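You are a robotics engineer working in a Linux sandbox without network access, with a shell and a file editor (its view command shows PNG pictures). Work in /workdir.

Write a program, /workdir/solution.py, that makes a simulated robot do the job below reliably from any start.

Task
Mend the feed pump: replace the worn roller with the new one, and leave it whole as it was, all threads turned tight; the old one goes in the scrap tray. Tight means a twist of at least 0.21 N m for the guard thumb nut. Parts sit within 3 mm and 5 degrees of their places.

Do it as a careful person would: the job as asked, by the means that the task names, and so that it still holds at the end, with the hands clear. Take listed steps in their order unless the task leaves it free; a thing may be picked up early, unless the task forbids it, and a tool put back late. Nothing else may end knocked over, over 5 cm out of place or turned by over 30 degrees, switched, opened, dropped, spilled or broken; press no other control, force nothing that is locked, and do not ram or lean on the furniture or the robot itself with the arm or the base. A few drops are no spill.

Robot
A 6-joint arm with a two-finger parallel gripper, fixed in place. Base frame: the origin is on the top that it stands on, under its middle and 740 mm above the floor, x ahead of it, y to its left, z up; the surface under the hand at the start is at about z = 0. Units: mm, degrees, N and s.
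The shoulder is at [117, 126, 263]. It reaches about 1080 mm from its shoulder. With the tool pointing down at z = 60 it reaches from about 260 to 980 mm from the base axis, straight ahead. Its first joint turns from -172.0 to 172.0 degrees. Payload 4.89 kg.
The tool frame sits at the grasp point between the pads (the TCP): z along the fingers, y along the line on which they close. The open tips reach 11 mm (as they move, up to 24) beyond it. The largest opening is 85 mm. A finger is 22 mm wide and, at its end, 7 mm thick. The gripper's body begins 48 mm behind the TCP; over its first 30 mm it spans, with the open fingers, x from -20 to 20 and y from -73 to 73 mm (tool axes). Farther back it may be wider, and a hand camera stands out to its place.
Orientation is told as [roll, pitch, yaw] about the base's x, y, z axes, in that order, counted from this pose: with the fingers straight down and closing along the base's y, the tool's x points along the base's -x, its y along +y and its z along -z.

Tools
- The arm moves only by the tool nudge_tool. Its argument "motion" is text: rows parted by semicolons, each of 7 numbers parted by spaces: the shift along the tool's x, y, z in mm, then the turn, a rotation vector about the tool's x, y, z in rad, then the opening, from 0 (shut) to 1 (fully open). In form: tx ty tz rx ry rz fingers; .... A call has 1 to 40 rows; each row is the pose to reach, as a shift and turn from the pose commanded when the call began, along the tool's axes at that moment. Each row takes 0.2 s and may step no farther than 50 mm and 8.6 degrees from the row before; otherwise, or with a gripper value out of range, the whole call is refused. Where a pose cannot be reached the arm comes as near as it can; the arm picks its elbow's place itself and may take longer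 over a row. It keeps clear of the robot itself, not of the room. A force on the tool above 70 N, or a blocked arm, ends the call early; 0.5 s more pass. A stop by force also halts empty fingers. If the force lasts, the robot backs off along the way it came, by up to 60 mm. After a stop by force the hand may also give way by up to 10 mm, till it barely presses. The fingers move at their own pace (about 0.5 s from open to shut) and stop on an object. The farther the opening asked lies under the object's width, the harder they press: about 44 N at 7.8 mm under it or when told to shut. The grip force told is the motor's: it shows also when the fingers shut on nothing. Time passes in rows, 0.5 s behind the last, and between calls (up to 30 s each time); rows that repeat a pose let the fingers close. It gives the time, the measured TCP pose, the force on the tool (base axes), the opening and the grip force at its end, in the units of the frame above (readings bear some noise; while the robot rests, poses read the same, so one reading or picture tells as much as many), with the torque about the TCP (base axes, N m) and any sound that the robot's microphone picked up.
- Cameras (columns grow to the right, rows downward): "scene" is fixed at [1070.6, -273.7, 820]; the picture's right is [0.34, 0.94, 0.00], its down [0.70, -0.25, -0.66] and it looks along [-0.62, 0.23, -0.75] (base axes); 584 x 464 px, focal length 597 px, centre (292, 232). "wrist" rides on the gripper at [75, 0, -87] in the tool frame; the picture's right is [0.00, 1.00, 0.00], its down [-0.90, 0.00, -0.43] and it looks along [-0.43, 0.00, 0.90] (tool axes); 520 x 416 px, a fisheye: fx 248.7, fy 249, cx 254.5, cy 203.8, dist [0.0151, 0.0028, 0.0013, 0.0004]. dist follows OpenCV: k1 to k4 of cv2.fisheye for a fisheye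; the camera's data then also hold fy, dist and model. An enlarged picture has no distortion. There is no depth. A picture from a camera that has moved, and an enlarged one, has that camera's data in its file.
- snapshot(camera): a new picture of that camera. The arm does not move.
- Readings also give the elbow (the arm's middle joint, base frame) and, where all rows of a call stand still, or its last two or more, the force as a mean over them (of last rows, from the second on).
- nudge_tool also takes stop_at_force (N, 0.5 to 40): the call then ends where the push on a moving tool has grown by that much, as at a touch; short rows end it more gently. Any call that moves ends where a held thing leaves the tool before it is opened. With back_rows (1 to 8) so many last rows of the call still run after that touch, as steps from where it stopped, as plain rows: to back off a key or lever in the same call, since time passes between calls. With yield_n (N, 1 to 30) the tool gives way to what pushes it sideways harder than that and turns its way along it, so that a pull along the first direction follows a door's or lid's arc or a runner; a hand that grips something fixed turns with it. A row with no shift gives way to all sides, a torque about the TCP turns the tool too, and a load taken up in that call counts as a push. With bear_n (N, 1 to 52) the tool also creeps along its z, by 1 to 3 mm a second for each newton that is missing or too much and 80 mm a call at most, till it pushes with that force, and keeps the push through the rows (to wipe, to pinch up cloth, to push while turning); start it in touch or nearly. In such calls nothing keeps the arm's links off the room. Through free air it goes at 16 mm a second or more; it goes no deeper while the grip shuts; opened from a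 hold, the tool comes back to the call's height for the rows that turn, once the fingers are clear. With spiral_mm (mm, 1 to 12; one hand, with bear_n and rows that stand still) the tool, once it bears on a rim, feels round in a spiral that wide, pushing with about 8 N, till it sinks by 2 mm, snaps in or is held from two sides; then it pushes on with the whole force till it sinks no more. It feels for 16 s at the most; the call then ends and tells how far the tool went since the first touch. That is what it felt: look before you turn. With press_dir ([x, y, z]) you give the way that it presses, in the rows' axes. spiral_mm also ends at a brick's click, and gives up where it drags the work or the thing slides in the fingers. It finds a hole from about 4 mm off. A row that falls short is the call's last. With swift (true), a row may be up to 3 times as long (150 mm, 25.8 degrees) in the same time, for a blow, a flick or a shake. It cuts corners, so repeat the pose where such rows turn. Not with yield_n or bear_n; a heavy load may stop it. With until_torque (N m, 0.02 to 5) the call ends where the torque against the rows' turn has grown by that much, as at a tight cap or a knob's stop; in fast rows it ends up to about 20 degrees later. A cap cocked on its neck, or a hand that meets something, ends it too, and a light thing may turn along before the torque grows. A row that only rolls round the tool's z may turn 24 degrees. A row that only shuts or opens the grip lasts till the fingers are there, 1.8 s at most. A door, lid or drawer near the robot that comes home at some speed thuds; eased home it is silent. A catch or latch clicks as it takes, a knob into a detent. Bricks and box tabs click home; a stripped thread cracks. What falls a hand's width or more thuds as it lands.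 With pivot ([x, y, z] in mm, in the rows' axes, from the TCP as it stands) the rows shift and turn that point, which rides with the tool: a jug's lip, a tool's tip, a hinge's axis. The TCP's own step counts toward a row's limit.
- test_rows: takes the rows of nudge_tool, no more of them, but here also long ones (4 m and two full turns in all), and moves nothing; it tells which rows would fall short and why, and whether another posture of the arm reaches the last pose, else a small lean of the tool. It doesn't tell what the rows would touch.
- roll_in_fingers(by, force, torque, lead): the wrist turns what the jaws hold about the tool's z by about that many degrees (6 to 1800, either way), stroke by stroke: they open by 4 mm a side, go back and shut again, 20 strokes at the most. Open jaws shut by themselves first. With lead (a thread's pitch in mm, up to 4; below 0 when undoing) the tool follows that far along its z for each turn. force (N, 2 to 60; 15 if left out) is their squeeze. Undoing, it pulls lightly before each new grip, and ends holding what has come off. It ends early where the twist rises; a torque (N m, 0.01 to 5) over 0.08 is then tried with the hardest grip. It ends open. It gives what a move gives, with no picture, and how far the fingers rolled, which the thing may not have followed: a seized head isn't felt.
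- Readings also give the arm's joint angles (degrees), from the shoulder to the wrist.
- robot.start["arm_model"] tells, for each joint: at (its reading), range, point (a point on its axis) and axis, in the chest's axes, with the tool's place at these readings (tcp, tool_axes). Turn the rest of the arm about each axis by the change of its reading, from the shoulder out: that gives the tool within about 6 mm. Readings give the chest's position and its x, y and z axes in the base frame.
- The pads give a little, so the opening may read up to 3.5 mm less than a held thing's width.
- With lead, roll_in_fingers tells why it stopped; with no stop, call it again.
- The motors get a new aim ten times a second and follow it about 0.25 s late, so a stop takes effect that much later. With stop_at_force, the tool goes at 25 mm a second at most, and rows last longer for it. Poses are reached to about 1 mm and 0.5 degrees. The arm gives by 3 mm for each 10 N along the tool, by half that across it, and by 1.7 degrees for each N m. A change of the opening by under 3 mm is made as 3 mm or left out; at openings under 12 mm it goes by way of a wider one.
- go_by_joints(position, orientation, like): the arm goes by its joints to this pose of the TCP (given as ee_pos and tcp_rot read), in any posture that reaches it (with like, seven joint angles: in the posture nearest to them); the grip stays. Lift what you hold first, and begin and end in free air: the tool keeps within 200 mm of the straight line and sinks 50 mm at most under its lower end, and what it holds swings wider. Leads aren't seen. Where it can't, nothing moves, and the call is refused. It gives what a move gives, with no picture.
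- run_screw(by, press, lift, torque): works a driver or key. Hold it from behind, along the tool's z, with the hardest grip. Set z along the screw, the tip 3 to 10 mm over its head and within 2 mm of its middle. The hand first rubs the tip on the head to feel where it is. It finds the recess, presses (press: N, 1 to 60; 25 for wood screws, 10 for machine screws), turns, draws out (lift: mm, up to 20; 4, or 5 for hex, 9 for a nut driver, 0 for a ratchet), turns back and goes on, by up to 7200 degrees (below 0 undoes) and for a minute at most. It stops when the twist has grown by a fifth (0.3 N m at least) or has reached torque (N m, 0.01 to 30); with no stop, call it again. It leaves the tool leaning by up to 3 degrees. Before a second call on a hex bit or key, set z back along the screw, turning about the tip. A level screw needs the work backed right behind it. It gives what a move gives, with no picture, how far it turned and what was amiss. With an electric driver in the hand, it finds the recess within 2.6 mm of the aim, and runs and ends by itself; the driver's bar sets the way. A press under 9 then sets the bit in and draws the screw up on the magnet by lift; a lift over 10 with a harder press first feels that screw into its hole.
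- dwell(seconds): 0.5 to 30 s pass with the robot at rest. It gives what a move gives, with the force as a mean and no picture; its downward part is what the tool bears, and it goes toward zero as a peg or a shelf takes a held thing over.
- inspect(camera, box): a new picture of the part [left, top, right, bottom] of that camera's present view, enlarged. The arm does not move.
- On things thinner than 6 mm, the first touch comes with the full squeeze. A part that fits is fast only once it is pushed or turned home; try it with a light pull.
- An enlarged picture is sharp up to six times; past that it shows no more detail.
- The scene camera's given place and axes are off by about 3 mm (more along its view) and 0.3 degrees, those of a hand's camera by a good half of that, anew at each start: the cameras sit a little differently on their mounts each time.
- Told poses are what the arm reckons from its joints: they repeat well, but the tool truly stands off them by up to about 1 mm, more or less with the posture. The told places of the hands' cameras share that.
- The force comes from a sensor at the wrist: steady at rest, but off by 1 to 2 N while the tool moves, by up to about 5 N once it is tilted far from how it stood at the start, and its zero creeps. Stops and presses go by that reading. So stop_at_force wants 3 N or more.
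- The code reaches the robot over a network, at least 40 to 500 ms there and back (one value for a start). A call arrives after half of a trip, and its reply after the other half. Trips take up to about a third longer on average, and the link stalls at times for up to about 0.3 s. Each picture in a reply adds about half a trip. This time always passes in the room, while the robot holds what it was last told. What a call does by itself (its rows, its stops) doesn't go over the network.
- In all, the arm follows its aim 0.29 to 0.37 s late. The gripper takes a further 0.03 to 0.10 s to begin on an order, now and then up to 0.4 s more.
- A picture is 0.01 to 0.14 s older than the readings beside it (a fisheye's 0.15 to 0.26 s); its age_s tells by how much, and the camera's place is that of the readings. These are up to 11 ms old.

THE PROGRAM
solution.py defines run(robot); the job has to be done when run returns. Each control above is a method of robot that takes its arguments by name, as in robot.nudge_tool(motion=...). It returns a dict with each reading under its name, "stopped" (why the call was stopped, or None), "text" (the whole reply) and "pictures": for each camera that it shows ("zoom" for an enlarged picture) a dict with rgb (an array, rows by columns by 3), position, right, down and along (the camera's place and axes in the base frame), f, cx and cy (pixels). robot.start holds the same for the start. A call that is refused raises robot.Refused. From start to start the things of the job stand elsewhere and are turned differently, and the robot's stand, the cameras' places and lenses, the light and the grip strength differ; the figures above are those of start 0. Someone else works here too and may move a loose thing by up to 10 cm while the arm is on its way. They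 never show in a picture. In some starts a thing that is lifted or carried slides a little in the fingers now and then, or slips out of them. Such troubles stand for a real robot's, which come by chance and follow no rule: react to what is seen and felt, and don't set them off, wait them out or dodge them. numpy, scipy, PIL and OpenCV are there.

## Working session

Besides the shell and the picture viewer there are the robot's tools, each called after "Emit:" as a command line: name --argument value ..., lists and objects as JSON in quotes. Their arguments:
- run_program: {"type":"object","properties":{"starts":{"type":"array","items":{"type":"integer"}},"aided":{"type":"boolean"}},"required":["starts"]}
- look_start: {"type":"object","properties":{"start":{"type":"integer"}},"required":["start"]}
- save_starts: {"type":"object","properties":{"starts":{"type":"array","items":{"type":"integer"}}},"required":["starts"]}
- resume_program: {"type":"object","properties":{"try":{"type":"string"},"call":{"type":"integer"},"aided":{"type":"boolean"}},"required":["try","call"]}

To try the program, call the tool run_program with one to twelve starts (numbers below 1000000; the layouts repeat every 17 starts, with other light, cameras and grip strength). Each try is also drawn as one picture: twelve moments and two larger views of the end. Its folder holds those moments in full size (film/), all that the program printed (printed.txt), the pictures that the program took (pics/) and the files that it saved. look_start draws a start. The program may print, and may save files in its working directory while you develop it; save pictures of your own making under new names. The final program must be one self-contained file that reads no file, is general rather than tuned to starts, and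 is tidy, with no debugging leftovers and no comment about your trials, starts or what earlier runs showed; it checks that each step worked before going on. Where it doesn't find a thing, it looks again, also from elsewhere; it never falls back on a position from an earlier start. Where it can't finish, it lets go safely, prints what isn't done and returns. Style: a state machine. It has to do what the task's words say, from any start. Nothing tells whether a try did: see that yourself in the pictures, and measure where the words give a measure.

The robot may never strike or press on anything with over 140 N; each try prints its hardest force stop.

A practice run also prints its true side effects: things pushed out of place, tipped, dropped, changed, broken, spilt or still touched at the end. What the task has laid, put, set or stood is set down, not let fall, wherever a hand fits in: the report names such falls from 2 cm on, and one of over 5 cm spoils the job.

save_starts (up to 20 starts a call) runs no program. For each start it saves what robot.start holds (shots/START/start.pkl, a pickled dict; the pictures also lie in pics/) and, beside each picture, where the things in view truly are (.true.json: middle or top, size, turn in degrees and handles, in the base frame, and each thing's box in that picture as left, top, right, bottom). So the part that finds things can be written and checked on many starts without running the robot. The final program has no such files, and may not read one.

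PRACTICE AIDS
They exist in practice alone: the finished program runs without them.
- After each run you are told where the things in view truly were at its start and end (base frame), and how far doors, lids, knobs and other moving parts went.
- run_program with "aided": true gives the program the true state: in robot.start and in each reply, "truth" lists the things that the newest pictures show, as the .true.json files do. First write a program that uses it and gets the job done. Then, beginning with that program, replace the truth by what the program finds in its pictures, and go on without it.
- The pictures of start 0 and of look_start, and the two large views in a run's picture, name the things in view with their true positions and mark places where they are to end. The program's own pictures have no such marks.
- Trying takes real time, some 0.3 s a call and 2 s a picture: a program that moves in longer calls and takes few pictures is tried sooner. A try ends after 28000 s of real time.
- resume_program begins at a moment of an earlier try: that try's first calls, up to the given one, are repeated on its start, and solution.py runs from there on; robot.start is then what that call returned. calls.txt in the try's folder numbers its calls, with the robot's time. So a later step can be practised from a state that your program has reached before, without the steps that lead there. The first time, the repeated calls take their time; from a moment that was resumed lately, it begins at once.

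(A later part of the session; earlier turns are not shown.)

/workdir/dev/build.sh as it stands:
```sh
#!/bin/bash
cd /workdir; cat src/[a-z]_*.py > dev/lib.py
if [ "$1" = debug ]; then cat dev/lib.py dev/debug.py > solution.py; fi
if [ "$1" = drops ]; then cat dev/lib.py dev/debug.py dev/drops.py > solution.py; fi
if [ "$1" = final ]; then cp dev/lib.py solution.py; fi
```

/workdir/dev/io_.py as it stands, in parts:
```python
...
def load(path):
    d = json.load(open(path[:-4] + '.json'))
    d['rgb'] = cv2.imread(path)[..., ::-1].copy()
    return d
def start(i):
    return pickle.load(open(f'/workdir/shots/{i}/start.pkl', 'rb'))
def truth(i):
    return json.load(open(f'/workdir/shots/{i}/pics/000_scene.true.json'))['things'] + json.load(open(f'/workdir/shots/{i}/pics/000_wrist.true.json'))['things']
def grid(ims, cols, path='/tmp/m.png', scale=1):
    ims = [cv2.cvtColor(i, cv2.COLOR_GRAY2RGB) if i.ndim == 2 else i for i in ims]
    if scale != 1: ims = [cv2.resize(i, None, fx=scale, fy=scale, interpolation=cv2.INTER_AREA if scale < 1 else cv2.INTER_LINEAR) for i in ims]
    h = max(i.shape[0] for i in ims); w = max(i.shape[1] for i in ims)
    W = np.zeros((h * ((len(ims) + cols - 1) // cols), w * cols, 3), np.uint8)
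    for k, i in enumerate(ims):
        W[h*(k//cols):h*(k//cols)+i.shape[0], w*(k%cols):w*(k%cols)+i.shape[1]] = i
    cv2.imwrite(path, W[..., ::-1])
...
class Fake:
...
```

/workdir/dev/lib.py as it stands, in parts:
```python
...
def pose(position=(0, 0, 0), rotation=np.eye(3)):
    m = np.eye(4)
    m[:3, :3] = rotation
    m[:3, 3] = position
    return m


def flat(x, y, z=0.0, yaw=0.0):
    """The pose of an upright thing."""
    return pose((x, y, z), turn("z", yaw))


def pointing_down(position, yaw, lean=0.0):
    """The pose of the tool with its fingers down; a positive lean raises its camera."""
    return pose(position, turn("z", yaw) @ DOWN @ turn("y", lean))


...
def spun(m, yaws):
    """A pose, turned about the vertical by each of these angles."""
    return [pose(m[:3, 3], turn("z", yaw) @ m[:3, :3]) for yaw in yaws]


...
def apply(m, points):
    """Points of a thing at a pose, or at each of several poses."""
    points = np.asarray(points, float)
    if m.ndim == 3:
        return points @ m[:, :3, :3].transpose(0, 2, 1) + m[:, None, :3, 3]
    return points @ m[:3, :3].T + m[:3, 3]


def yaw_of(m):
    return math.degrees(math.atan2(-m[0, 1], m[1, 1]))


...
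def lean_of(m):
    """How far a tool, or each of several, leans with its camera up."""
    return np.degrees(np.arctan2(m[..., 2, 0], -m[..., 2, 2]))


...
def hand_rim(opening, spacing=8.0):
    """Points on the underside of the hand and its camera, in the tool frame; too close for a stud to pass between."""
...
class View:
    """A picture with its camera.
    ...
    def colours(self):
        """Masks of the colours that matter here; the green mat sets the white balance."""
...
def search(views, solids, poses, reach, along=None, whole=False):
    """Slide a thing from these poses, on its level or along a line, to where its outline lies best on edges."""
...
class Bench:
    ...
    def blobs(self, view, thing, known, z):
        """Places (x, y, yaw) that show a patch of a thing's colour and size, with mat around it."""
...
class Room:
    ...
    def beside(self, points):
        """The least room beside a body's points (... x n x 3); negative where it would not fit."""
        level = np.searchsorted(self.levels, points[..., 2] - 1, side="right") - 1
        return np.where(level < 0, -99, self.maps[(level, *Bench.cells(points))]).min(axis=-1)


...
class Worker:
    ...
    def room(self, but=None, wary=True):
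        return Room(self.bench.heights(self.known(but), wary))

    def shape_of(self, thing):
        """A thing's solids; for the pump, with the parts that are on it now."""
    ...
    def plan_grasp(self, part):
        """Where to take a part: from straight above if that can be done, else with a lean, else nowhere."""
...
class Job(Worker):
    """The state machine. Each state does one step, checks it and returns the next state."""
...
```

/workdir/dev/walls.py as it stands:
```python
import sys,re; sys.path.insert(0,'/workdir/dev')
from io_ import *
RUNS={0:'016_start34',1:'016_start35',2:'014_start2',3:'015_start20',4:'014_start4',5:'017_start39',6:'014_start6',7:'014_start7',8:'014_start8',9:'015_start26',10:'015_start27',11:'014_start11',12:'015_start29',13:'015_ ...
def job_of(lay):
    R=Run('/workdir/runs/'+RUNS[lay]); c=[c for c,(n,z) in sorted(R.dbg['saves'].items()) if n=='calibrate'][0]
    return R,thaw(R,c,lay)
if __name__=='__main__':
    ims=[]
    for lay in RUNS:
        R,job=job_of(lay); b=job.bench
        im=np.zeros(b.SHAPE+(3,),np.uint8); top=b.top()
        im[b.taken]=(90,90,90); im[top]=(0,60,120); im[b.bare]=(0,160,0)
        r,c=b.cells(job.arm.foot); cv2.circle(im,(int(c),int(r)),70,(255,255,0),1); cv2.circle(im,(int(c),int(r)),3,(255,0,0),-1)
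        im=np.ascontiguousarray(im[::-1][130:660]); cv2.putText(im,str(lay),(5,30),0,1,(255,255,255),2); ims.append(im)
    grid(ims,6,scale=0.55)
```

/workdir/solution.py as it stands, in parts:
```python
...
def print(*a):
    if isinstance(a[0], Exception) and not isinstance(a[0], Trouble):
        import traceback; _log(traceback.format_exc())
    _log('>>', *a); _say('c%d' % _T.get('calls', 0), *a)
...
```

Emit:
run_program --starts '[3061,3067]' --aided true

```text
start 3061: the program ran to its end; ended at 570 s after 343 calls; force stops 0; side effects: none; picture: runs/032_start3061/film.png
truly, at the start (base frame, mm): feed pump drive middle [499.0, -278.0, 69.0], turned -7.0 degrees; roller middle [501.0, -257.0, 73.0], turned -7.0 degrees; roller middle [479.0, -286.0, 73.0], turned -7.0 degrees; roller middle [387.0, -438.0, 13.0], turned 141.0 degrees; rotor spider middle [499.0, -272.0, 97.0], turned -7.0 degrees; rotor guard middle [499.0, -278.0, 125.0], turned -7.0 degrees; guard thumb nut middle [433.0, -269.0, 128.0], turned -7.0 degrees; guard thumb nut middle [564.0, -286.0, 128.0], turned -7.0 degrees; worn roller middle [516.0, -290.0, 73.0], turned -7.0 degrees; scrap tray inside top [652.0, -436.0, 4.0], turned -21.0 degrees; scrap tray middle [652.0, -436.0, 15.0], turned -21.0 degrees
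truly, at the end (base frame, mm): feed pump drive middle [499.0, -277.0, 69.0], turned -7.0 degrees; roller middle [501.0, -256.0, 73.0], turned -7.0 degrees; roller middle [479.0, -285.0, 73.0], turned -7.0 degrees; roller middle [515.0, -290.0, 73.0], turned 138.0 degrees; rotor spider middle [499.0, -272.0, 97.0], turned -7.0 degrees; rotor guard middle [498.0, -278.0, 124.0], turned -7.0 degrees; guard thumb nut middle [433.0, -269.0, 128.0], turned 71.0 degrees; guard thumb nut middle [564.0, -285.0, 128.0], turned 95.0 degrees; worn roller middle [652.0, -436.0, 17.0], turned -13.0 degrees; scrap tray inside top [652.0, -436.0, 4.0], turned -21.0 degrees; scrap tray middle [652.0, -436.0, 15.0], turned -21.0 degrees; feed pump leaflet middle [653.0, -35.0, 133.0], turned -43.0 degrees
c116 the worn roller has left the fingers
c176 the new roller has left the fingers
c300 the thumb nut 1 is tight: 0.51 N m
c334 the thumb nut 2 is tight: 0.42 N m
c343 The pump is mended.

start 3067: the program ran to its end; ended at 666 s after 352 calls; force stops 0; side effects: none; picture: runs/032_start3067/film.png
truly, at the start (base frame, mm): feed pump drive middle [588.0, -188.0, 69.0], turned 46.0 degrees; roller middle [573.0, -173.0, 73.0], turned 46.0 degrees; roller middle [583.0, -208.0, 73.0], turned 46.0 degrees; roller middle [314.0, -175.0, 13.0], turned 67.0 degrees; rotor spider middle [584.0, -184.0, 97.0], turned 46.0 degrees; rotor guard middle [588.0, -188.0, 125.0], turned 46.0 degrees; guard thumb nut middle [542.0, -235.0, 128.0], turned 46.0 degrees; guard thumb nut middle [634.0, -141.0, 128.0], turned 46.0 degrees; worn roller middle [608.0, -182.0, 73.0], turned 46.0 degrees; scrap tray inside top [847.0, -154.0, 4.0], turned 0.0 degrees
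truly, at the end (base frame, mm): feed pump drive middle [587.0, -187.0, 69.0], turned 46.0 degrees; roller middle [572.0, -173.0, 73.0], turned 46.0 degrees; roller middle [582.0, -208.0, 73.0], turned 46.0 degrees; roller middle [608.0, -181.0, 73.0], turned 94.0 degrees; rotor spider middle [583.0, -184.0, 97.0], turned 46.0 degrees; rotor guard middle [587.0, -187.0, 124.0], turned 46.0 degrees; guard thumb nut middle [541.0, -235.0, 128.0], turned 71.0 degrees; guard thumb nut middle [633.0, -140.0, 128.0], turned 17.0 degrees; worn roller middle [847.0, -154.0, 17.0], turned 52.0 degrees; scrap tray inside top [847.0, -154.0, 4.0], turned 0.0 degrees; scrap tray middle [847.0, -154.0, 15.0], turned 0.0 degrees; feed pump leaflet middle [594.0, 106.0, 133.0], turned -10.0 degrees
c114 the worn roller has left the fingers
c176 the new roller has left the fingers
c308 the thumb nut 1 is tight: 0.45 N m
c343 the thumb nut 2 is tight: 0.54 N m
c352 The pump is mended.
```

```bash
cd /workdir; dev/build.sh final; python3 dev/lint.py; awk 'length>120' solution.py; cp solution.py keep/v022.py; rm -rf keep/src022; cp -r src keep/src022; md5sum solution.py; cd dev; cat > /tmp/t4.py <<'E'
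import sys,time,importlib.util; sys.path.insert(0,'/workdir/dev')
from walls import *
import lib as L
spec=importlib.util.spec_from_file_location('old','/workdir/keep/v020.py'); O=importlib.util.module_from_spec(spec); spec.loader.exec_module(O)
newrim=L.hand_rim
def use(old): L.hand_rim=(lambda o,spacing=0: O.hand_rim(o)) if old else newrim
R,job=job_of(8); print(job.pump.pose[:3,3])
job.arm.aim=L.pointing_down((702,-138,192),76)
for p in job.parts: p.fitted=False; p.pose=None
rng=np.random.default_rng(0); sp=job.part=job.spider
for k in range(8):
    sp.pose=L.flat(703+rng.normal()*1.5,-140+rng.normal()*1.5,0,76+90+rng.normal()); r=[]
    for old in (1,0):
        use(old); g=job.plan_grasp(sp)
        if g is None: r.append(None); continue
        rim=newrim(sp.opening,2.0)
        r.append((round(L.yaw_of(g)),round(float(L.lean_of(g))),round(float(job.room(sp,False).beside(L.apply(g,np.vstack([rim,rim-(0,0,30)])))),1)))
    print('old (yaw, lean, room)',r[0],' new',r[1])
E
python3 /tmp/t4.py
```

```text
2c7500bb3f7d465ad52c0991e0620dec  solution.py
[ 611.412547  -243.5241797    0.       ]
old (yaw, lean, room) (77, -12, -8.4)  new (77, 8, 3.0)
old (yaw, lean, room) (76, -12, -8.4)  new (76, 8, -3.0)
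old (yaw, lean, room) (75, -12, -8.4)  new (75, 8, 3.0)
old (yaw, lean, room) (76, -4, -8.4)  new None
old (yaw, lean, room) (75, -4, -8.4)  new None
old (yaw, lean, room) (76, -4, -8.4)  new (76, 8, -3.0)
old (yaw, lean, room) (76, -12, -8.4)  new (76, 8, 3.0)
old (yaw, lean, room) (76, -12, -8.4)  new (76, 8, 3.0)
```

Emit:
run_program --starts '[3072,3073,3074,3075,3076,3077]'

```text
start 3072: the program ran to its end; ended at 503 s after 276 calls; force stops 0; side effects: none; picture: runs/033_start3072/film.png
truly, at the start (base frame, mm): feed pump drive middle [605.0, -157.0, 69.0], turned -24.0 degrees; roller middle [613.0, -138.0, 73.0], turned -24.0 degrees; roller middle [584.0, -159.0, 73.0], turned -24.0 degrees; roller middle [455.0, -158.0, 13.0], turned 104.0 degrees; rotor spider middle [607.0, -152.0, 97.0], turned -24.0 degrees; rotor guard middle [605.0, -157.0, 125.0], turned -24.0 degrees; guard thumb nut middle [545.0, -129.0, 128.0], turned -24.0 degrees; guard thumb nut middle [665.0, -184.0, 128.0], turned -24.0 degrees; worn roller middle [617.0, -174.0, 73.0], turned -24.0 degrees; scrap tray inside top [858.0, -171.0, 4.0], turned -1.0 degrees
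truly, at the end (base frame, mm): feed pump drive middle [604.0, -157.0, 69.0], turned -24.0 degrees; roller middle [613.0, -137.0, 73.0], turned -24.0 degrees; roller middle [584.0, -159.0, 73.0], turned -24.0 degrees; roller middle [616.0, -174.0, 73.0], turned 64.0 degrees; rotor spider middle [606.0, -152.0, 97.0], turned -24.0 degrees; rotor guard middle [605.0, -157.0, 124.0], turned -24.0 degrees; guard thumb nut middle [544.0, -130.0, 128.0], turned 110.0 degrees; guard thumb nut middle [665.0, -184.0, 128.0], turned -96.0 degrees; worn roller middle [858.0, -172.0, 17.0], turned -17.0 degrees; scrap tray inside top [858.0, -171.0, 4.0], turned -1.0 degrees; scrap tray middle [858.0, -171.0, 15.0], turned -1.0 degrees; feed pump leaflet middle [586.0, 125.0, 133.0], turned 18.0 degrees
the thumb nut 1 is tight: 0.47 N m
the thumb nut 2 is tight: 0.46 N m
The pump is mended.

start 3073: the program ran to its end; ended at 585 s after 304 calls; force stops 0; side effects: none; picture: runs/033_start3073/film.png
truly, at the start (base frame, mm): feed pump drive middle [552.0, -83.0, 69.0], turned 11.0 degrees; roller middle [548.0, -63.0, 73.0], turned 11.0 degrees; roller middle [536.0, -97.0, 73.0], turned 11.0 degrees; roller middle [320.0, 70.0, 13.0], turned -166.0 degrees; rotor spider middle [551.0, -78.0, 97.0], turned 11.0 degrees; rotor guard middle [552.0, -83.0, 125.0], turned 11.0 degrees; guard thumb nut middle [487.0, -96.0, 128.0], turned 11.0 degrees; guard thumb nut middle [616.0, -71.0, 128.0], turned 11.0 degrees; worn roller middle [571.0, -90.0, 73.0], turned 11.0 degrees; scrap tray inside top [747.0, -180.0, 4.0], turned 3.0 degrees; feed pump leaflet middle [515.0, 255.0, 133.0], turned 7.0 degrees; scrap tray middle [747.0, -180.0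, 15.0], turned 3.0 degrees
truly, at the end (base frame, mm): feed pump drive middle [551.0, -83.0, 69.0], turned 11.0 degrees; roller middle [547.0, -62.0, 73.0], turned 11.0 degrees; roller middle [535.0, -97.0, 73.0], turned 11.0 degrees; roller middle [571.0, -90.0, 73.0], turned -139.0 degrees; rotor spider middle [550.0, -78.0, 97.0], turned 10.0 degrees; rotor guard middle [551.0, -83.0, 124.0], turned 11.0 degrees; guard thumb nut middle [486.0, -95.0, 128.0], turned 170.0 degrees; guard thumb nut middle [616.0, -71.0, 128.0], turned -44.0 degrees; worn roller middle [746.0, -181.0, 17.0], turned 2.0 degrees; scrap tray inside top [747.0, -180.0, 4.0], turned 3.0 degrees; scrap tray middle [747.0, -180.0, 15.0], turned 3.0 degrees
the thumb nut 1 is tight: 0.46 N m
the thumb nut 2 is tight: 0.48 N m
The pump is mended.

start 3074: the program ran to its end; ended at 592 s after 311 calls; force stops 0; side effects: none; picture: runs/033_start3074/film.png
truly, at the start (base frame, mm): feed pump drive middle [437.0, -54.0, 69.0], turned -6.0 degrees; roller middle [439.0, -33.0, 73.0], turned -6.0 degrees; roller middle [418.0, -62.0, 73.0], turned -6.0 degrees; roller middle [470.0, 68.0, 13.0], turned 108.0 degrees; rotor spider middle [438.0, -49.0, 97.0], turned -6.0 degrees; rotor guard middle [437.0, -54.0, 125.0], turned -6.0 degrees; guard thumb nut middle [371.0, -47.0, 128.0], turned -6.0 degrees; guard thumb nut middle [503.0, -60.0, 128.0], turned -6.0 degrees; worn roller middle [454.0, -66.0, 73.0], turned -6.0 degrees; scrap tray inside top [676.0, -106.0, 4.0], turned -37.0 degrees; scrap tray middle [676.0, -106.0, 15.0], turned -37.0 degrees
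truly, at the end (base frame, mm): feed pump drive middle [437.0, -54.0, 69.0], turned -6.0 degrees; roller middle [439.0, -33.0, 73.0], turned -6.0 degrees; roller middle [418.0, -63.0, 73.0], turned -6.0 degrees; roller middle [454.0, -66.0, 73.0], turned -4.0 degrees; rotor spider middle [437.0, -49.0, 97.0], turned -6.0 degrees; rotor guard middle [438.0, -54.0, 124.0], turned -6.0 degrees; guard thumb nut middle [371.0, -47.0, 128.0], turned 85.0 degrees; guard thumb nut middle [502.0, -60.0, 128.0], turned -111.0 degrees; worn roller middle [676.0, -107.0, 17.0], turned 7.0 degrees; scrap tray inside top [676.0, -106.0, 4.0], turned -37.0 degrees; scrap tray middle [676.0, -106.0, 15.0], turned -37.0 degrees; feed pump leaflet middle [539.0, 251.0, 133.0], turned -5.0 degrees
the guard is not where it was
the thumb nut 1 is tight: 0.58 N m
the thumb nut 2 is tight: 0.41 N m
The pump is mended.

start 3075: the program ran to its end; ended at 518 s after 278 calls; force stops 0; side effects: none; picture: runs/033_start3075/film.png
truly, at the start (base frame, mm): feed pump drive middle [544.0, -217.0, 69.0], turned -14.0 degrees; roller middle [549.0, -196.0, 73.0], turned -14.0 degrees; roller middle [524.0, -222.0, 73.0], turned -14.0 degrees; roller middle [336.0, -363.0, 13.0], turned -148.0 degrees; rotor spider middle [545.0, -212.0, 97.0], turned -14.0 degrees; rotor guard middle [544.0, -217.0, 125.0], turned -14.0 degrees; guard thumb nut middle [480.0, -200.0, 128.0], turned -14.0 degrees; guard thumb nut middle [608.0, -233.0, 128.0], turned -14.0 degrees; worn roller middle [559.0, -231.0, 73.0], turned -14.0 degrees; scrap tray inside top [792.0, -256.0, 4.0], turned 4.0 degrees; feed pump leaflet middle [570.0, 114.0, 133.0], turned -4.0 degrees
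truly, at the end (base frame, mm): feed pump drive middle [544.0, -216.0, 69.0], turned -14.0 degrees; roller middle [549.0, -196.0, 73.0], turned -14.0 degrees; roller middle [524.0, -222.0, 73.0], turned -14.0 degrees; roller middle [559.0, -231.0, 73.0], turned -103.0 degrees; rotor spider middle [545.0, -211.0, 97.0], turned -15.0 degrees; rotor guard middle [544.0, -216.0, 124.0], turned -14.0 degrees; guard thumb nut middle [480.0, -200.0, 128.0], turned 81.0 degrees; guard thumb nut middle [608.0, -232.0, 128.0], turned -59.0 degrees; worn roller middle [792.0, -256.0, 17.0], turned -15.0 degrees; scrap tray inside top [792.0, -256.0, 4.0], turned 4.0 degrees; scrap tray middle [792.0, -256.0, 15.0], turned 4.0 degrees
the thumb nut 1 is tight: 0.45 N m
the thumb nut 2 is tight: 0.40 N m
The pump is mended.

start 3076: the program ran to its end; ended at 23 s after 85 calls; force stops 0; side effects: none; picture: runs/033_start3076/film.png
truly, at the start (base frame, mm): feed pump drive middle [442.0, 1.0, 69.0], turned -14.0 degrees; roller middle [422.0, -5.0, 73.0], turned -14.0 degrees; roller middle [267.0, -139.0, 13.0], turned 140.0 degrees; rotor spider middle [443.0, 6.0, 97.0], turned -14.0 degrees; rotor guard middle [442.0, 1.0, 125.0], turned -14.0 degrees; guard thumb nut middle [378.0, 17.0, 128.0], turned -14.0 degrees; guard thumb nut middle [506.0, -14.0, 128.0], turned -14.0 degrees; worn roller middle [457.0, -13.0, 73.0], turned -14.0 degrees; scrap tray inside top [731.0, -31.0, 4.0], turned 21.0 degrees
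truly, at the end (base frame, mm): feed pump drive middle [442.0, 1.0, 69.0], turned -14.0 degrees; roller middle [422.0, -5.0, 73.0], turned -14.0 degrees; roller middle [267.0, -139.0, 13.0], turned 140.0 degrees; rotor spider middle [443.0, 6.0, 97.0], turned -14.0 degrees; rotor guard middle [442.0, 1.0, 125.0], turned -14.0 degrees; guard thumb nut middle [378.0, 17.0, 128.0], turned -14.0 degrees; guard thumb nut middle [506.0, -14.0, 128.0], turned -14.0 degrees; worn roller middle [457.0, -13.0, 73.0], turned -14.0 degrees; scrap tray inside top [731.0, -31.0, 4.0], turned 21.0 degrees
not found yet: pump, scrap tray, new roller
not found yet: pump, scrap tray, new roller
not found yet: pump, scrap tray, new roller
not found yet: pump, scrap tray, new roller
not found yet: pump, scrap tray, new roller
not found yet: pump, scrap tray, new roller
not found yet: pump, scrap tray, new roller
not found yet: pump, scrap tray, new roller
not found yet: pump, scrap tray, new roller
not found yet: pump, scrap tray, new roller
not found yet: pump, scrap tray, new roller
not found yet: pump, scrap tray, new roller
not found yet: pump, scrap tray, new roller
not found yet: pump, scrap tray, new roller
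NOT DONE: the thumb nut 1 is not taken off
NOT DONE: the thumb nut 2 is not taken off
NOT DONE: the guard is not taken off
NOT DONE: the spider is not taken off
NOT DONE: the worn roller is not in the tray
NOT DONE: the new roller is not fitted
NOT DONE: the spider is not fitted
NOT DONE: the guard is not fitted
NOT DONE: the thumb nut 1 is not fitted
NOT DONE: the thumb nut 2 is not fitted

start 3077: the program ran to its end; ended at 629 s after 285 calls; force stops 0; side effects: none; picture: runs/033_start3077/film.png
truly, at the start (base frame, mm): feed pump drive middle [472.0, -46.0, 69.0], turned 53.0 degrees; roller middle [455.0, -33.0, 73.0], turned 53.0 degrees; roller middle [469.0, -66.0, 73.0], turned 53.0 degrees; roller middle [219.0, -200.0, 13.0], turned 17.0 degrees; rotor spider middle [467.0, -42.0, 97.0], turned 53.0 degrees; rotor guard middle [472.0, -46.0, 125.0], turned 53.0 degrees; guard thumb nut middle [432.0, -98.0, 128.0], turned 53.0 degrees; guard thumb nut middle [512.0, 7.0, 128.0], turned 53.0 degrees; worn roller middle [491.0, -38.0, 73.0], turned 53.0 degrees; scrap tray inside top [721.0, 2.0, 4.0], turned -151.0 degrees
truly, at the end (base frame, mm): feed pump drive middle [471.0, -45.0, 69.0], turned 52.0 degrees; roller middle [454.0, -32.0, 73.0], turned 52.0 degrees; roller middle [468.0, -66.0, 73.0], turned 52.0 degrees; roller middle [490.0, -37.0, 73.0], turned 63.0 degrees; rotor spider middle [466.0, -42.0, 97.0], turned 52.0 degrees; rotor guard middle [471.0, -45.0, 124.0], turned 52.0 degrees; guard thumb nut middle [430.0, -98.0, 128.0], turned -136.0 degrees; guard thumb nut middle [511.0, 7.0, 128.0], turned -37.0 degrees; worn roller middle [721.0, 1.0, 17.0], turned 58.0 degrees; scrap tray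 inside top [721.0, 2.0, 4.0], turned -151.0 degrees; scrap tray middle [721.0, 2.0, 15.0], turned -151.0 degrees; feed pump leaflet middle [558.0, 235.0, 133.0], turned 13.0 degrees
the thumb nut 1 is tight: 0.50 N m
the thumb nut 2 is tight: 0.41 N m
The pump is mended.
```

```bash
cd /workdir; md5sum solution.py keep/v022.py; awk '{print $4}' runs/033_start3076/calls.txt | sort | uniq -c; tail -3 runs/033_start3076/calls.txt; ls runs/033_start3076/pics
```

```text
2c7500bb3f7d465ad52c0991e0620dec  solution.py
2c7500bb3f7d465ad52c0991e0620dec  keep/v022.py
      1 nudge_tool
     84 test_rows
83 21.8 s test_rows
84 22.0 s test_rows
85 23.3 s nudge_tool
000_scene.json
000_scene.png
000_wrist.json
000_wrist.png
```

Emit:
save_starts --starts '[3076]'

```text
shots/3076: start.pkl, pics/000_scene.true.json, pics/000_wrist.true.json
```

View /workdir/runs/033_start3076/film.png

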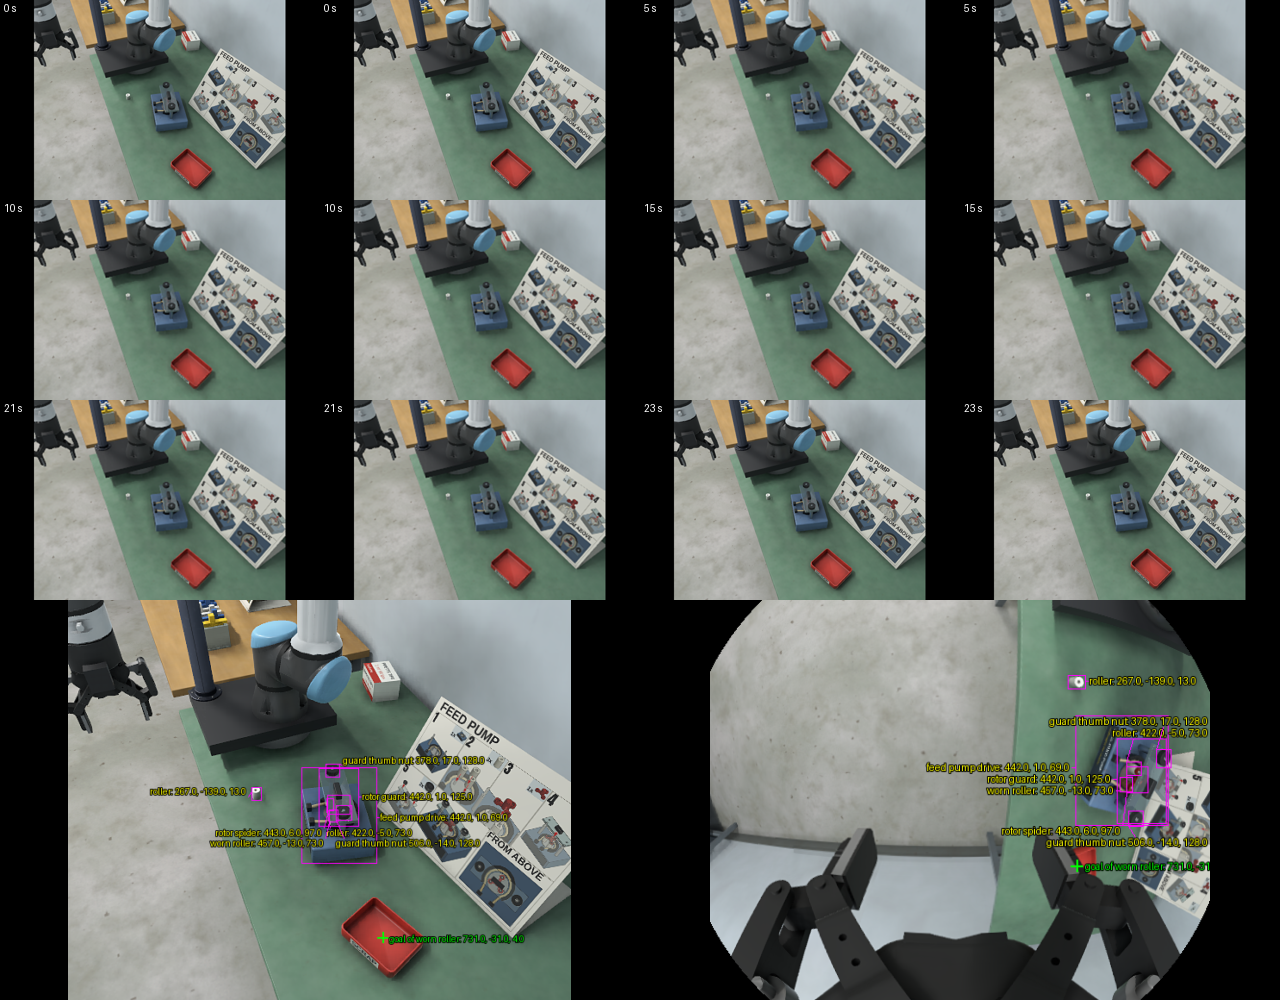

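```bash
cd /workdir/dev; cat > /tmp/s.py <<'E'
import sys; sys.path.insert(0,'/workdir/dev')
from io_ import *
import lib as L
st=start(3076); job=L.Job(Fake(st)); b=job.bench
print(st['ee_pos'],st['tcp_rot'],st['joint angles'],job.arm.foot)
v=L.View(st['pictures']['scene'],st)
print('scene',b.blobs(v,job.pump,[],L.DECK_Z)); print('wrist',b.blobs(job.arm.lens,job.pump,[],L.DECK_Z))
ims=[]
for w in (v,job.arm.lens):
    im=w.rgb.astype(np.uint8); m=im.copy(); c=w.colours(); m[c['blue']]=(0,0,255); m[c['mat']]=(0,160,0); ims+=[im,m]
grid(ims,2)
E
python3 /tmp/s.py
```

```text
[372.0, -375.9, 373.3] [0.0, 0.0, 0.0] [-66.2, -2.1, 0.0, 102.7, 100.7, 90.0, -66.2] [60.1 -0.1]
scene [(-73.6463394165039, 205.31707763671875, 51.34019470214844), (437.1015319824219, 0.1773834228515625, 75.46554565429688)]
wrist [(434.68524169921875, -17.83771514892578, 76.75948333740234)]
```

View /tmp/m.png

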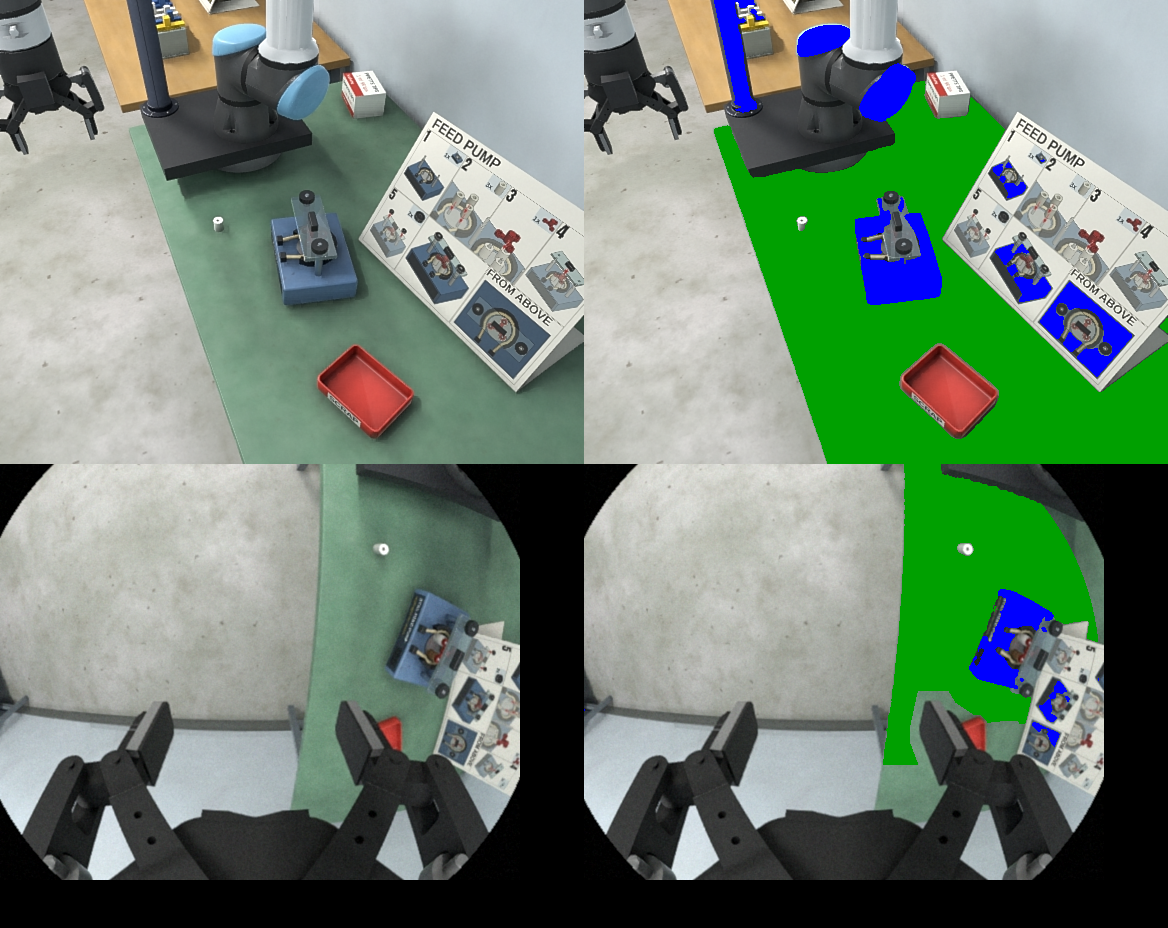

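Emit:
save_starts --starts '[4000,4001,4002,4003,4004,4005,4006,4007,4008,4009,4010,4011,4012,4013,4014,4015,4016,4017,4018,4019]'

```text
shots/4000: start.pkl, pics/000_scene.true.json, pics/000_wrist.true.json
shots/4001: start.pkl, pics/000_scene.true.json, pics/000_wrist.true.json
shots/4002: start.pkl, pics/000_scene.true.json, pics/000_wrist.true.json
shots/4003: start.pkl, pics/000_scene.true.json, pics/000_wrist.true.json
shots/4004: start.pkl, pics/000_scene.true.json, pics/000_wrist.true.json
shots/4005: start.pkl, pics/000_scene.true.json, pics/000_wrist.true.json
shots/4006: start.pkl, pics/000_scene.true.json, pics/000_wrist.true.json
shots/4007: start.pkl, pics/000_scene.true.json, pics/000_wrist.true.json
shots/4008: start.pkl, pics/000_scene.true.json, pics/000_wrist.true.json
shots/4009: start.pkl, pics/000_scene.true.json, pics/000_wrist.true.json
shots/4010: start.pkl, pics/000_scene.true.json, pics/000_wrist.true.json
shots/4011: start.pkl, pics/000_scene.true.json, pics/000_wrist.true.json
shots/4012: start.pkl, pics/000_scene.true.json, pics/000_wrist.true.json
shots/4013: start.pkl, pics/000_scene.true.json, pics/000_wrist.true.json
shots/4014: start.pkl, pics/000_scene.true.json, pics/000_wrist.true.json
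shots/4015: start.pkl, pics/000_scene.true.json, pics/000_wrist.true.json
shots/4016: start.pkl, pics/000_scene.true.json, pics/000_wrist.true.json
shots/4017: start.pkl, pics/000_scene.true.json, pics/000_wrist.true.json
shots/4018: start.pkl, pics/000_scene.true.json, pics/000_wrist.true.json
shots/4019: start.pkl, pics/000_scene.true.json, pics/000_wrist.true.json
```

Emit:
save_starts --starts '[4020,4021,4022,4023,4024,4025,4026,4027,4028,4029,4030,4031,4032,4033,4034,4035,4036,4037,4038,4039]'

```text
shots/4020: start.pkl, pics/000_scene.true.json, pics/000_wrist.true.json
shots/4021: start.pkl, pics/000_scene.true.json, pics/000_wrist.true.json
shots/4022: start.pkl, pics/000_scene.true.json, pics/000_wrist.true.json
shots/4023: start.pkl, pics/000_scene.true.json, pics/000_wrist.true.json
shots/4024: start.pkl, pics/000_scene.true.json, pics/000_wrist.true.json
shots/4025: start.pkl, pics/000_scene.true.json, pics/000_wrist.true.json
shots/4026: start.pkl, pics/000_scene.true.json, pics/000_wrist.true.json
shots/4027: start.pkl, pics/000_scene.true.json, pics/000_wrist.true.json
shots/4028: start.pkl, pics/000_scene.true.json, pics/000_wrist.true.json
shots/4029: start.pkl, pics/000_scene.true.json, pics/000_wrist.true.json
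shots/4030: start.pkl, pics/000_scene.true.json, pics/000_wrist.true.json
shots/4031: start.pkl, pics/000_scene.true.json, pics/000_wrist.true.json
shots/4032: start.pkl, pics/000_scene.true.json, pics/000_wrist.true.json
shots/4033: start.pkl, pics/000_scene.true.json, pics/000_wrist.true.json
shots/4034: start.pkl, pics/000_scene.true.json, pics/000_wrist.true.json
shots/4035: start.pkl, pics/000_scene.true.json, pics/000_wrist.true.json
shots/4036: start.pkl, pics/000_scene.true.json, pics/000_wrist.true.json
shots/4037: start.pkl, pics/000_scene.true.json, pics/000_wrist.true.json
shots/4038: start.pkl, pics/000_scene.true.json, pics/000_wrist.true.json
shots/4039: start.pkl, pics/000_scene.true.json, pics/000_wrist.true.json
```

Emit:
save_starts --starts '[4040,4041,4042,4043,4044,4045,4046,4047,4048,4049,4050,4051,4052,4053,4054,4055,4056,4057,4058,4059]'

```text
shots/4040: start.pkl, pics/000_scene.true.json, pics/000_wrist.true.json
shots/4041: start.pkl, pics/000_scene.true.json, pics/000_wrist.true.json
shots/4042: start.pkl, pics/000_scene.true.json, pics/000_wrist.true.json
shots/4043: start.pkl, pics/000_scene.true.json, pics/000_wrist.true.json
shots/4044: start.pkl, pics/000_scene.true.json, pics/000_wrist.true.json
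shots/4045: start.pkl, pics/000_scene.true.json, pics/000_wrist.true.json
shots/4046: start.pkl, pics/000_scene.true.json, pics/000_wrist.true.json
shots/4047: start.pkl, pics/000_scene.true.json, pics/000_wrist.true.json
shots/4048: start.pkl, pics/000_scene.true.json, pics/000_wrist.true.json
shots/4049: start.pkl, pics/000_scene.true.json, pics/000_wrist.true.json
shots/4050: start.pkl, pics/000_scene.true.json, pics/000_wrist.true.json
shots/4051: start.pkl, pics/000_scene.true.json, pics/000_wrist.true.json
shots/4052: start.pkl, pics/000_scene.true.json, pics/000_wrist.true.json
shots/4053: start.pkl, pics/000_scene.true.json, pics/000_wrist.true.json
shots/4054: start.pkl, pics/000_scene.true.json, pics/000_wrist.true.json
shots/4055: start.pkl, pics/000_scene.true.json, pics/000_wrist.true.json
shots/4056: start.pkl, pics/000_scene.true.json, pics/000_wrist.true.json
shots/4057: start.pkl, pics/000_scene.true.json, pics/000_wrist.true.json
shots/4058: start.pkl, pics/000_scene.true.json, pics/000_wrist.true.json
shots/4059: start.pkl, pics/000_scene.true.json, pics/000_wrist.true.json
```

```bash
cd /workdir; ls shots | wc -l; python3 -c "
import json;print(json.load(open('shots/3076/pics/000_scene.true.json'))['things'][0])"
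```

```text
78
{'name': 'feed pump drive', 'centre': [442.0, 1.0, 69.0], 'size': [190.0, 140.0, 137.0], 'yaw': -14.0, 'tilt': 0, 'foot_top_z': [0.0, 137.0], 'box': [271, 194, 358, 305]}
```

```bash
cd /workdir/dev; cat > /tmp/g.py <<'E'
import sys,os,time; sys.path.insert(0,'/workdir/dev')
from io_ import *
import lib as L
T={}
ids=sorted(int(d) for d in os.listdir('/workdir/shots') if d.isdigit())
for i in ids:
    for t in truth(i):
        if t['name']=='feed pump drive': T[i%17]=np.array(t['centre'][:2])
for i in ids:
    st=start(i); job=L.Job(Fake(st)); b=job.bench; solids=job.shape_of(job.pump); out=[]; t0=time.time()
    for name,v in (('s',L.View(st['pictures']['scene'],st)),('w',job.arm.lens)):
        for x,y,yaw in b.blobs(v,job.pump,[],L.DECK_Z):
            m,sc=L.search([v],solids,L.spun(L.flat(x,y,0,yaw),[q+d for q in (0,90) for d in (-10,-5,0,5,10)]),40,whole=True)
            out.append('%s err %3.0f>%3.0f sc %.2f'%(name,np.linalg.norm((x,y)-T[i%17]),np.linalg.norm(m[:2,3]-T[i%17]),sc))
    print(i,i%17,'hand %3.0f'%np.linalg.norm(st['ee_pos'][:2]-T[i%17]),' | '.join(out),'%.1fs'%(time.time()-t0),flush=True)
E
timeout 560 python3 /tmp/g.py
```

```text
0 0 hand   9 s err  15>  3 sc 0.82 | w err   2>  4 sc 0.72 1.3s
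1 1 hand 311 s err  21>  4 sc 0.75 | w err  54> 36 sc 0.36 1.1s
2 2 hand 136 s err  22>  5 sc 0.85 | w err   6>  3 sc 0.71 1.2s
3 3 hand 226 s err  26>  1 sc 0.79 | w err  13>  3 sc 0.53 1.1s
4 4 hand 183 s err  12> 10 sc 0.81 | w err   5>  3 sc 0.76 1.1s
5 5 hand 105 s err 525>545 sc 0.20 | s err  17>  3 sc 0.81 | w err   2>  2 sc 0.71 1.6s
6 6 hand  25 s err  14>  2 sc 0.80 | w err   1>  1 sc 0.67 1.1s
7 7 hand 415 s err  22>  7 sc 0.82 | w err  28>  0 sc 0.48 1.1s
8 8 hand 230 s err  13>  2 sc 0.79 | w err   5>  5 sc 0.59 1.1s
9 9 hand 424 s err  10>  2 sc 0.79 | w err  25>  5 sc 0.58 1.1s
10 10 hand 179 s err  18>  4 sc 0.83 | w err   8>  1 sc 0.74 1.1s
11 11 hand  86 s err  18>  6 sc 0.79 | w err   3>  1 sc 0.64 1.0s
12 12 hand  71 s err  21> 13 sc 0.78 | w err   3>  3 sc 0.71 1.3s
13 13 hand 320 s err  32> 10 sc 0.84 | w err  17>  6 sc 0.73 1.1s
14 14 hand  52 s err  10>  5 sc 0.72 | w err   2>  1 sc 0.67 1.1s
15 15 hand 162 s err  20>  6 sc 0.75 | w err   6>  3 sc 0.64 1.1s
16 16 hand 179 s err  16>  3 sc 0.74 | w err   3>  5 sc 0.53 1.1s
3076 16 hand 383 s err 555>560 sc 0.31 | s err   5>  4 sc 0.73 | w err  20>  2 sc 0.70 1.5s
4000 5 hand  99 s err   7>  9 sc 0.82 | w err   4>  4 sc 0.66 1.1s
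4001 6 hand 324 s err  23> 10 sc 0.80 | w err   8>  3 sc 0.66 1.1s
4002 7 hand 330 s err  14>  3 sc 0.84 | w err  18>  4 sc 0.38 1.3s
4003 8 hand 207 s err  13>  5 sc 0.82 | w err  11>  2 sc 0.65 1.1s
4004 9 hand 424 s err   3>  9 sc 0.80 | w err  24>  4 sc 0.56 1.2s
4005 10 hand 279 s err  18> 10 sc 0.77 | s err 631>597 sc 0.29 | w err  20>  6 sc 0.57 1.5s
4006 11 hand 337 s err 681>694 sc 0.33 | s err  17>  2 sc 0.76 | w err  12>  5 sc 0.68 1.5s
4007 12 hand 359 s err  10>  5 sc 0.70 | w err  77> 73 sc 0.31 1.0s
4008 13 hand  88 s err  27>  5 sc 0.87 | w err   5>  2 sc 0.72 1.1s
4009 14 hand 133 s err  13>  1 sc 0.76 | w err   2>  2 sc 0.66 1.2s
4010 15 hand 414 s err  12>  7 sc 0.72 0.6s
4011 16 hand 176 s err   1> 11 sc 0.80 | w err  14>  3 sc 0.53 1.2s
4012 0 hand 241 s err  12>  4 sc 0.82 | w err   6>  5 sc 0.67 1.1s
4013 1 hand 312 s err  12>  4 sc 0.80 | s err 654>670 sc 0.20 | w err  34>  3 sc 0.41 1.6s
4014 2 hand 123 s err  18>  3 sc 0.85 | w err   5>  2 sc 0.79 1.2s
4015 3 hand 373 s err   9>  5 sc 0.72 0.7s
4016 4 hand 355 s err  18>  3 sc 0.81 | w err  53> 12 sc 0.36 1.1s
4017 5 hand 193 s err  30>  7 sc 0.78 | w err  10>  4 sc 0.70 1.1s
4018 6 hand 156 s err  29> 10 sc 0.80 | w err   7>  1 sc 0.60 1.0s
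4019 7 hand 177 s err  17>  4 sc 0.88 | w err   8>  1 sc 0.76 1.1s
4020 8 hand 245 s err  25>  2 sc 0.82 | w err  13>  3 sc 0.49 1.0s
4021 9 hand 424 s err  13>  4 sc 0.75 | w err  26>  6 sc 0.58 1.2s
4022 10 hand 135 s err   9>  8 sc 0.75 | w err   2>  2 sc 0.67 1.1s
4023 11 hand 303 s err 680>678 sc 0.27 | s err  13>  5 sc 0.74 | w err  16>  0 sc 0.70 1.6s
4024 12 hand 451 s err  34>  9 sc 0.77 | w err  79> 34 sc 0.27 1.1s
4025 13 hand 191 s err  13> 10 sc 0.85 | w err   8>  3 sc 0.79 1.1s
4026 14 hand 259 s err  12>  2 sc 0.79 | w err  14>  5 sc 0.74 1.2s
4027 15 hand 125 s err   8>  1 sc 0.77 | w err   4>  2 sc 0.73 1.1s
4028 16 hand 163 s err  15>  5 sc 0.80 | w err   3>  3 sc 0.58 1.1s
4029 0 hand 251 s err  21>  7 sc 0.81 | w err  11>  2 sc 0.71 1.2s
4030 1 hand  13 s err  23>  7 sc 0.79 | w err   4>  4 sc 0.72 1.1s
4031 2 hand 416 s err  15>  2 sc 0.82 | w err  26>  5 sc 0.64 1.1s
4032 3 hand 396 s err   7>  9 sc 0.82 | w err  26> 10 sc 0.59 1.2s
4033 4 hand 343 s err  21>  7 sc 0.84 | w err  50>  9 sc 0.31 | w err 486>529 sc 0.21 1.4s
4034 5 hand 331 s err  19>  5 sc 0.80 | w err  19>  1 sc 0.56 1.1s
4035 6 hand 135 s err  24>  7 sc 0.79 | w err   4>  4 sc 0.68 1.3s
4036 7 hand 304 s err  28>  5 sc 0.88 | w err  17>  3 sc 0.47 1.1s
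4037 8 hand 428 s err   8>  5 sc 0.76 0.5s
4038 9 hand 424 s err  17>  7 sc 0.83 | w err  24>  4 sc 0.56 1.1s
4039 10 hand 128 s err  15>  5 sc 0.74 | w err   7>  3 sc 0.76 1.1s
4040 11 hand  54 s err  16>  5 sc 0.80 | w err   2>  2 sc 0.65 1.1s
4041 12 hand 250 s err  20>  6 sc 0.82 | w err  20>  2 sc 0.55 1.1s
4042 13 hand 214 s err  19>  1 sc 0.86 | w err  12>  3 sc 0.64 1.2s
4043 14 hand 253 s err   8>  3 sc 0.74 | s err 381>368 sc 0.26 | w err  42>  2 sc 0.55 1.7s
4044 15 hand 280 s err  11>  3 sc 0.73 | w err  15>  4 sc 0.60 1.2s
4045 16 hand 167 s err  27>  7 sc 0.74 | w err   2>  2 sc 0.60 1.3s
4046 0 hand 155 s err  19>  2 sc 0.84 | w err   5>  2 sc 0.67 1.2s
4047 1 hand 116 s err  15>  4 sc 0.81 | w err   3>  3 sc 0.68 1.2s
4048 2 hand 168 s err  23> 10 sc 0.84 | w err   4>  3 sc 0.74 1.1s
4049 3 hand 110 s err  17>  3 sc 0.77 | w err   2>  2 sc 0.65 1.1s
4050 4 hand 135 s err  22>  4 sc 0.87 | w err   3>  2 sc 0.75 1.1s
4051 5 hand 286 s err  13>  3 sc 0.76 | w err  14>  3 sc 0.45 1.2s
4052 6 hand 401 s err  15>  0 sc 0.78 | w err  74> 53 sc 0.25 1.0s
4053 7 hand 310 s err  19>  5 sc 0.83 | w err  15>  1 sc 0.45 1.1s
4054 8 hand 333 s err   4> 10 sc 0.79 | w err  12>  2 sc 0.74 1.1s
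4055 9 hand 126 s err  19>  4 sc 0.85 | w err   5>  1 sc 0.78 1.1s
4056 10 hand 219 s err   6> 13 sc 0.79 | w err  10>  1 sc 0.73 1.0s
4057 11 hand 320 s err  25>  5 sc 0.77 | w err  10>  3 sc 0.60 1.0s
4058 12 hand 132 s err  32> 10 sc 0.75 | w err   3>  1 sc 0.65 1.0s
4059 13 hand 257 s err  10>  6 sc 0.84 | w err   5>  2 sc 0.75 1.0s
```

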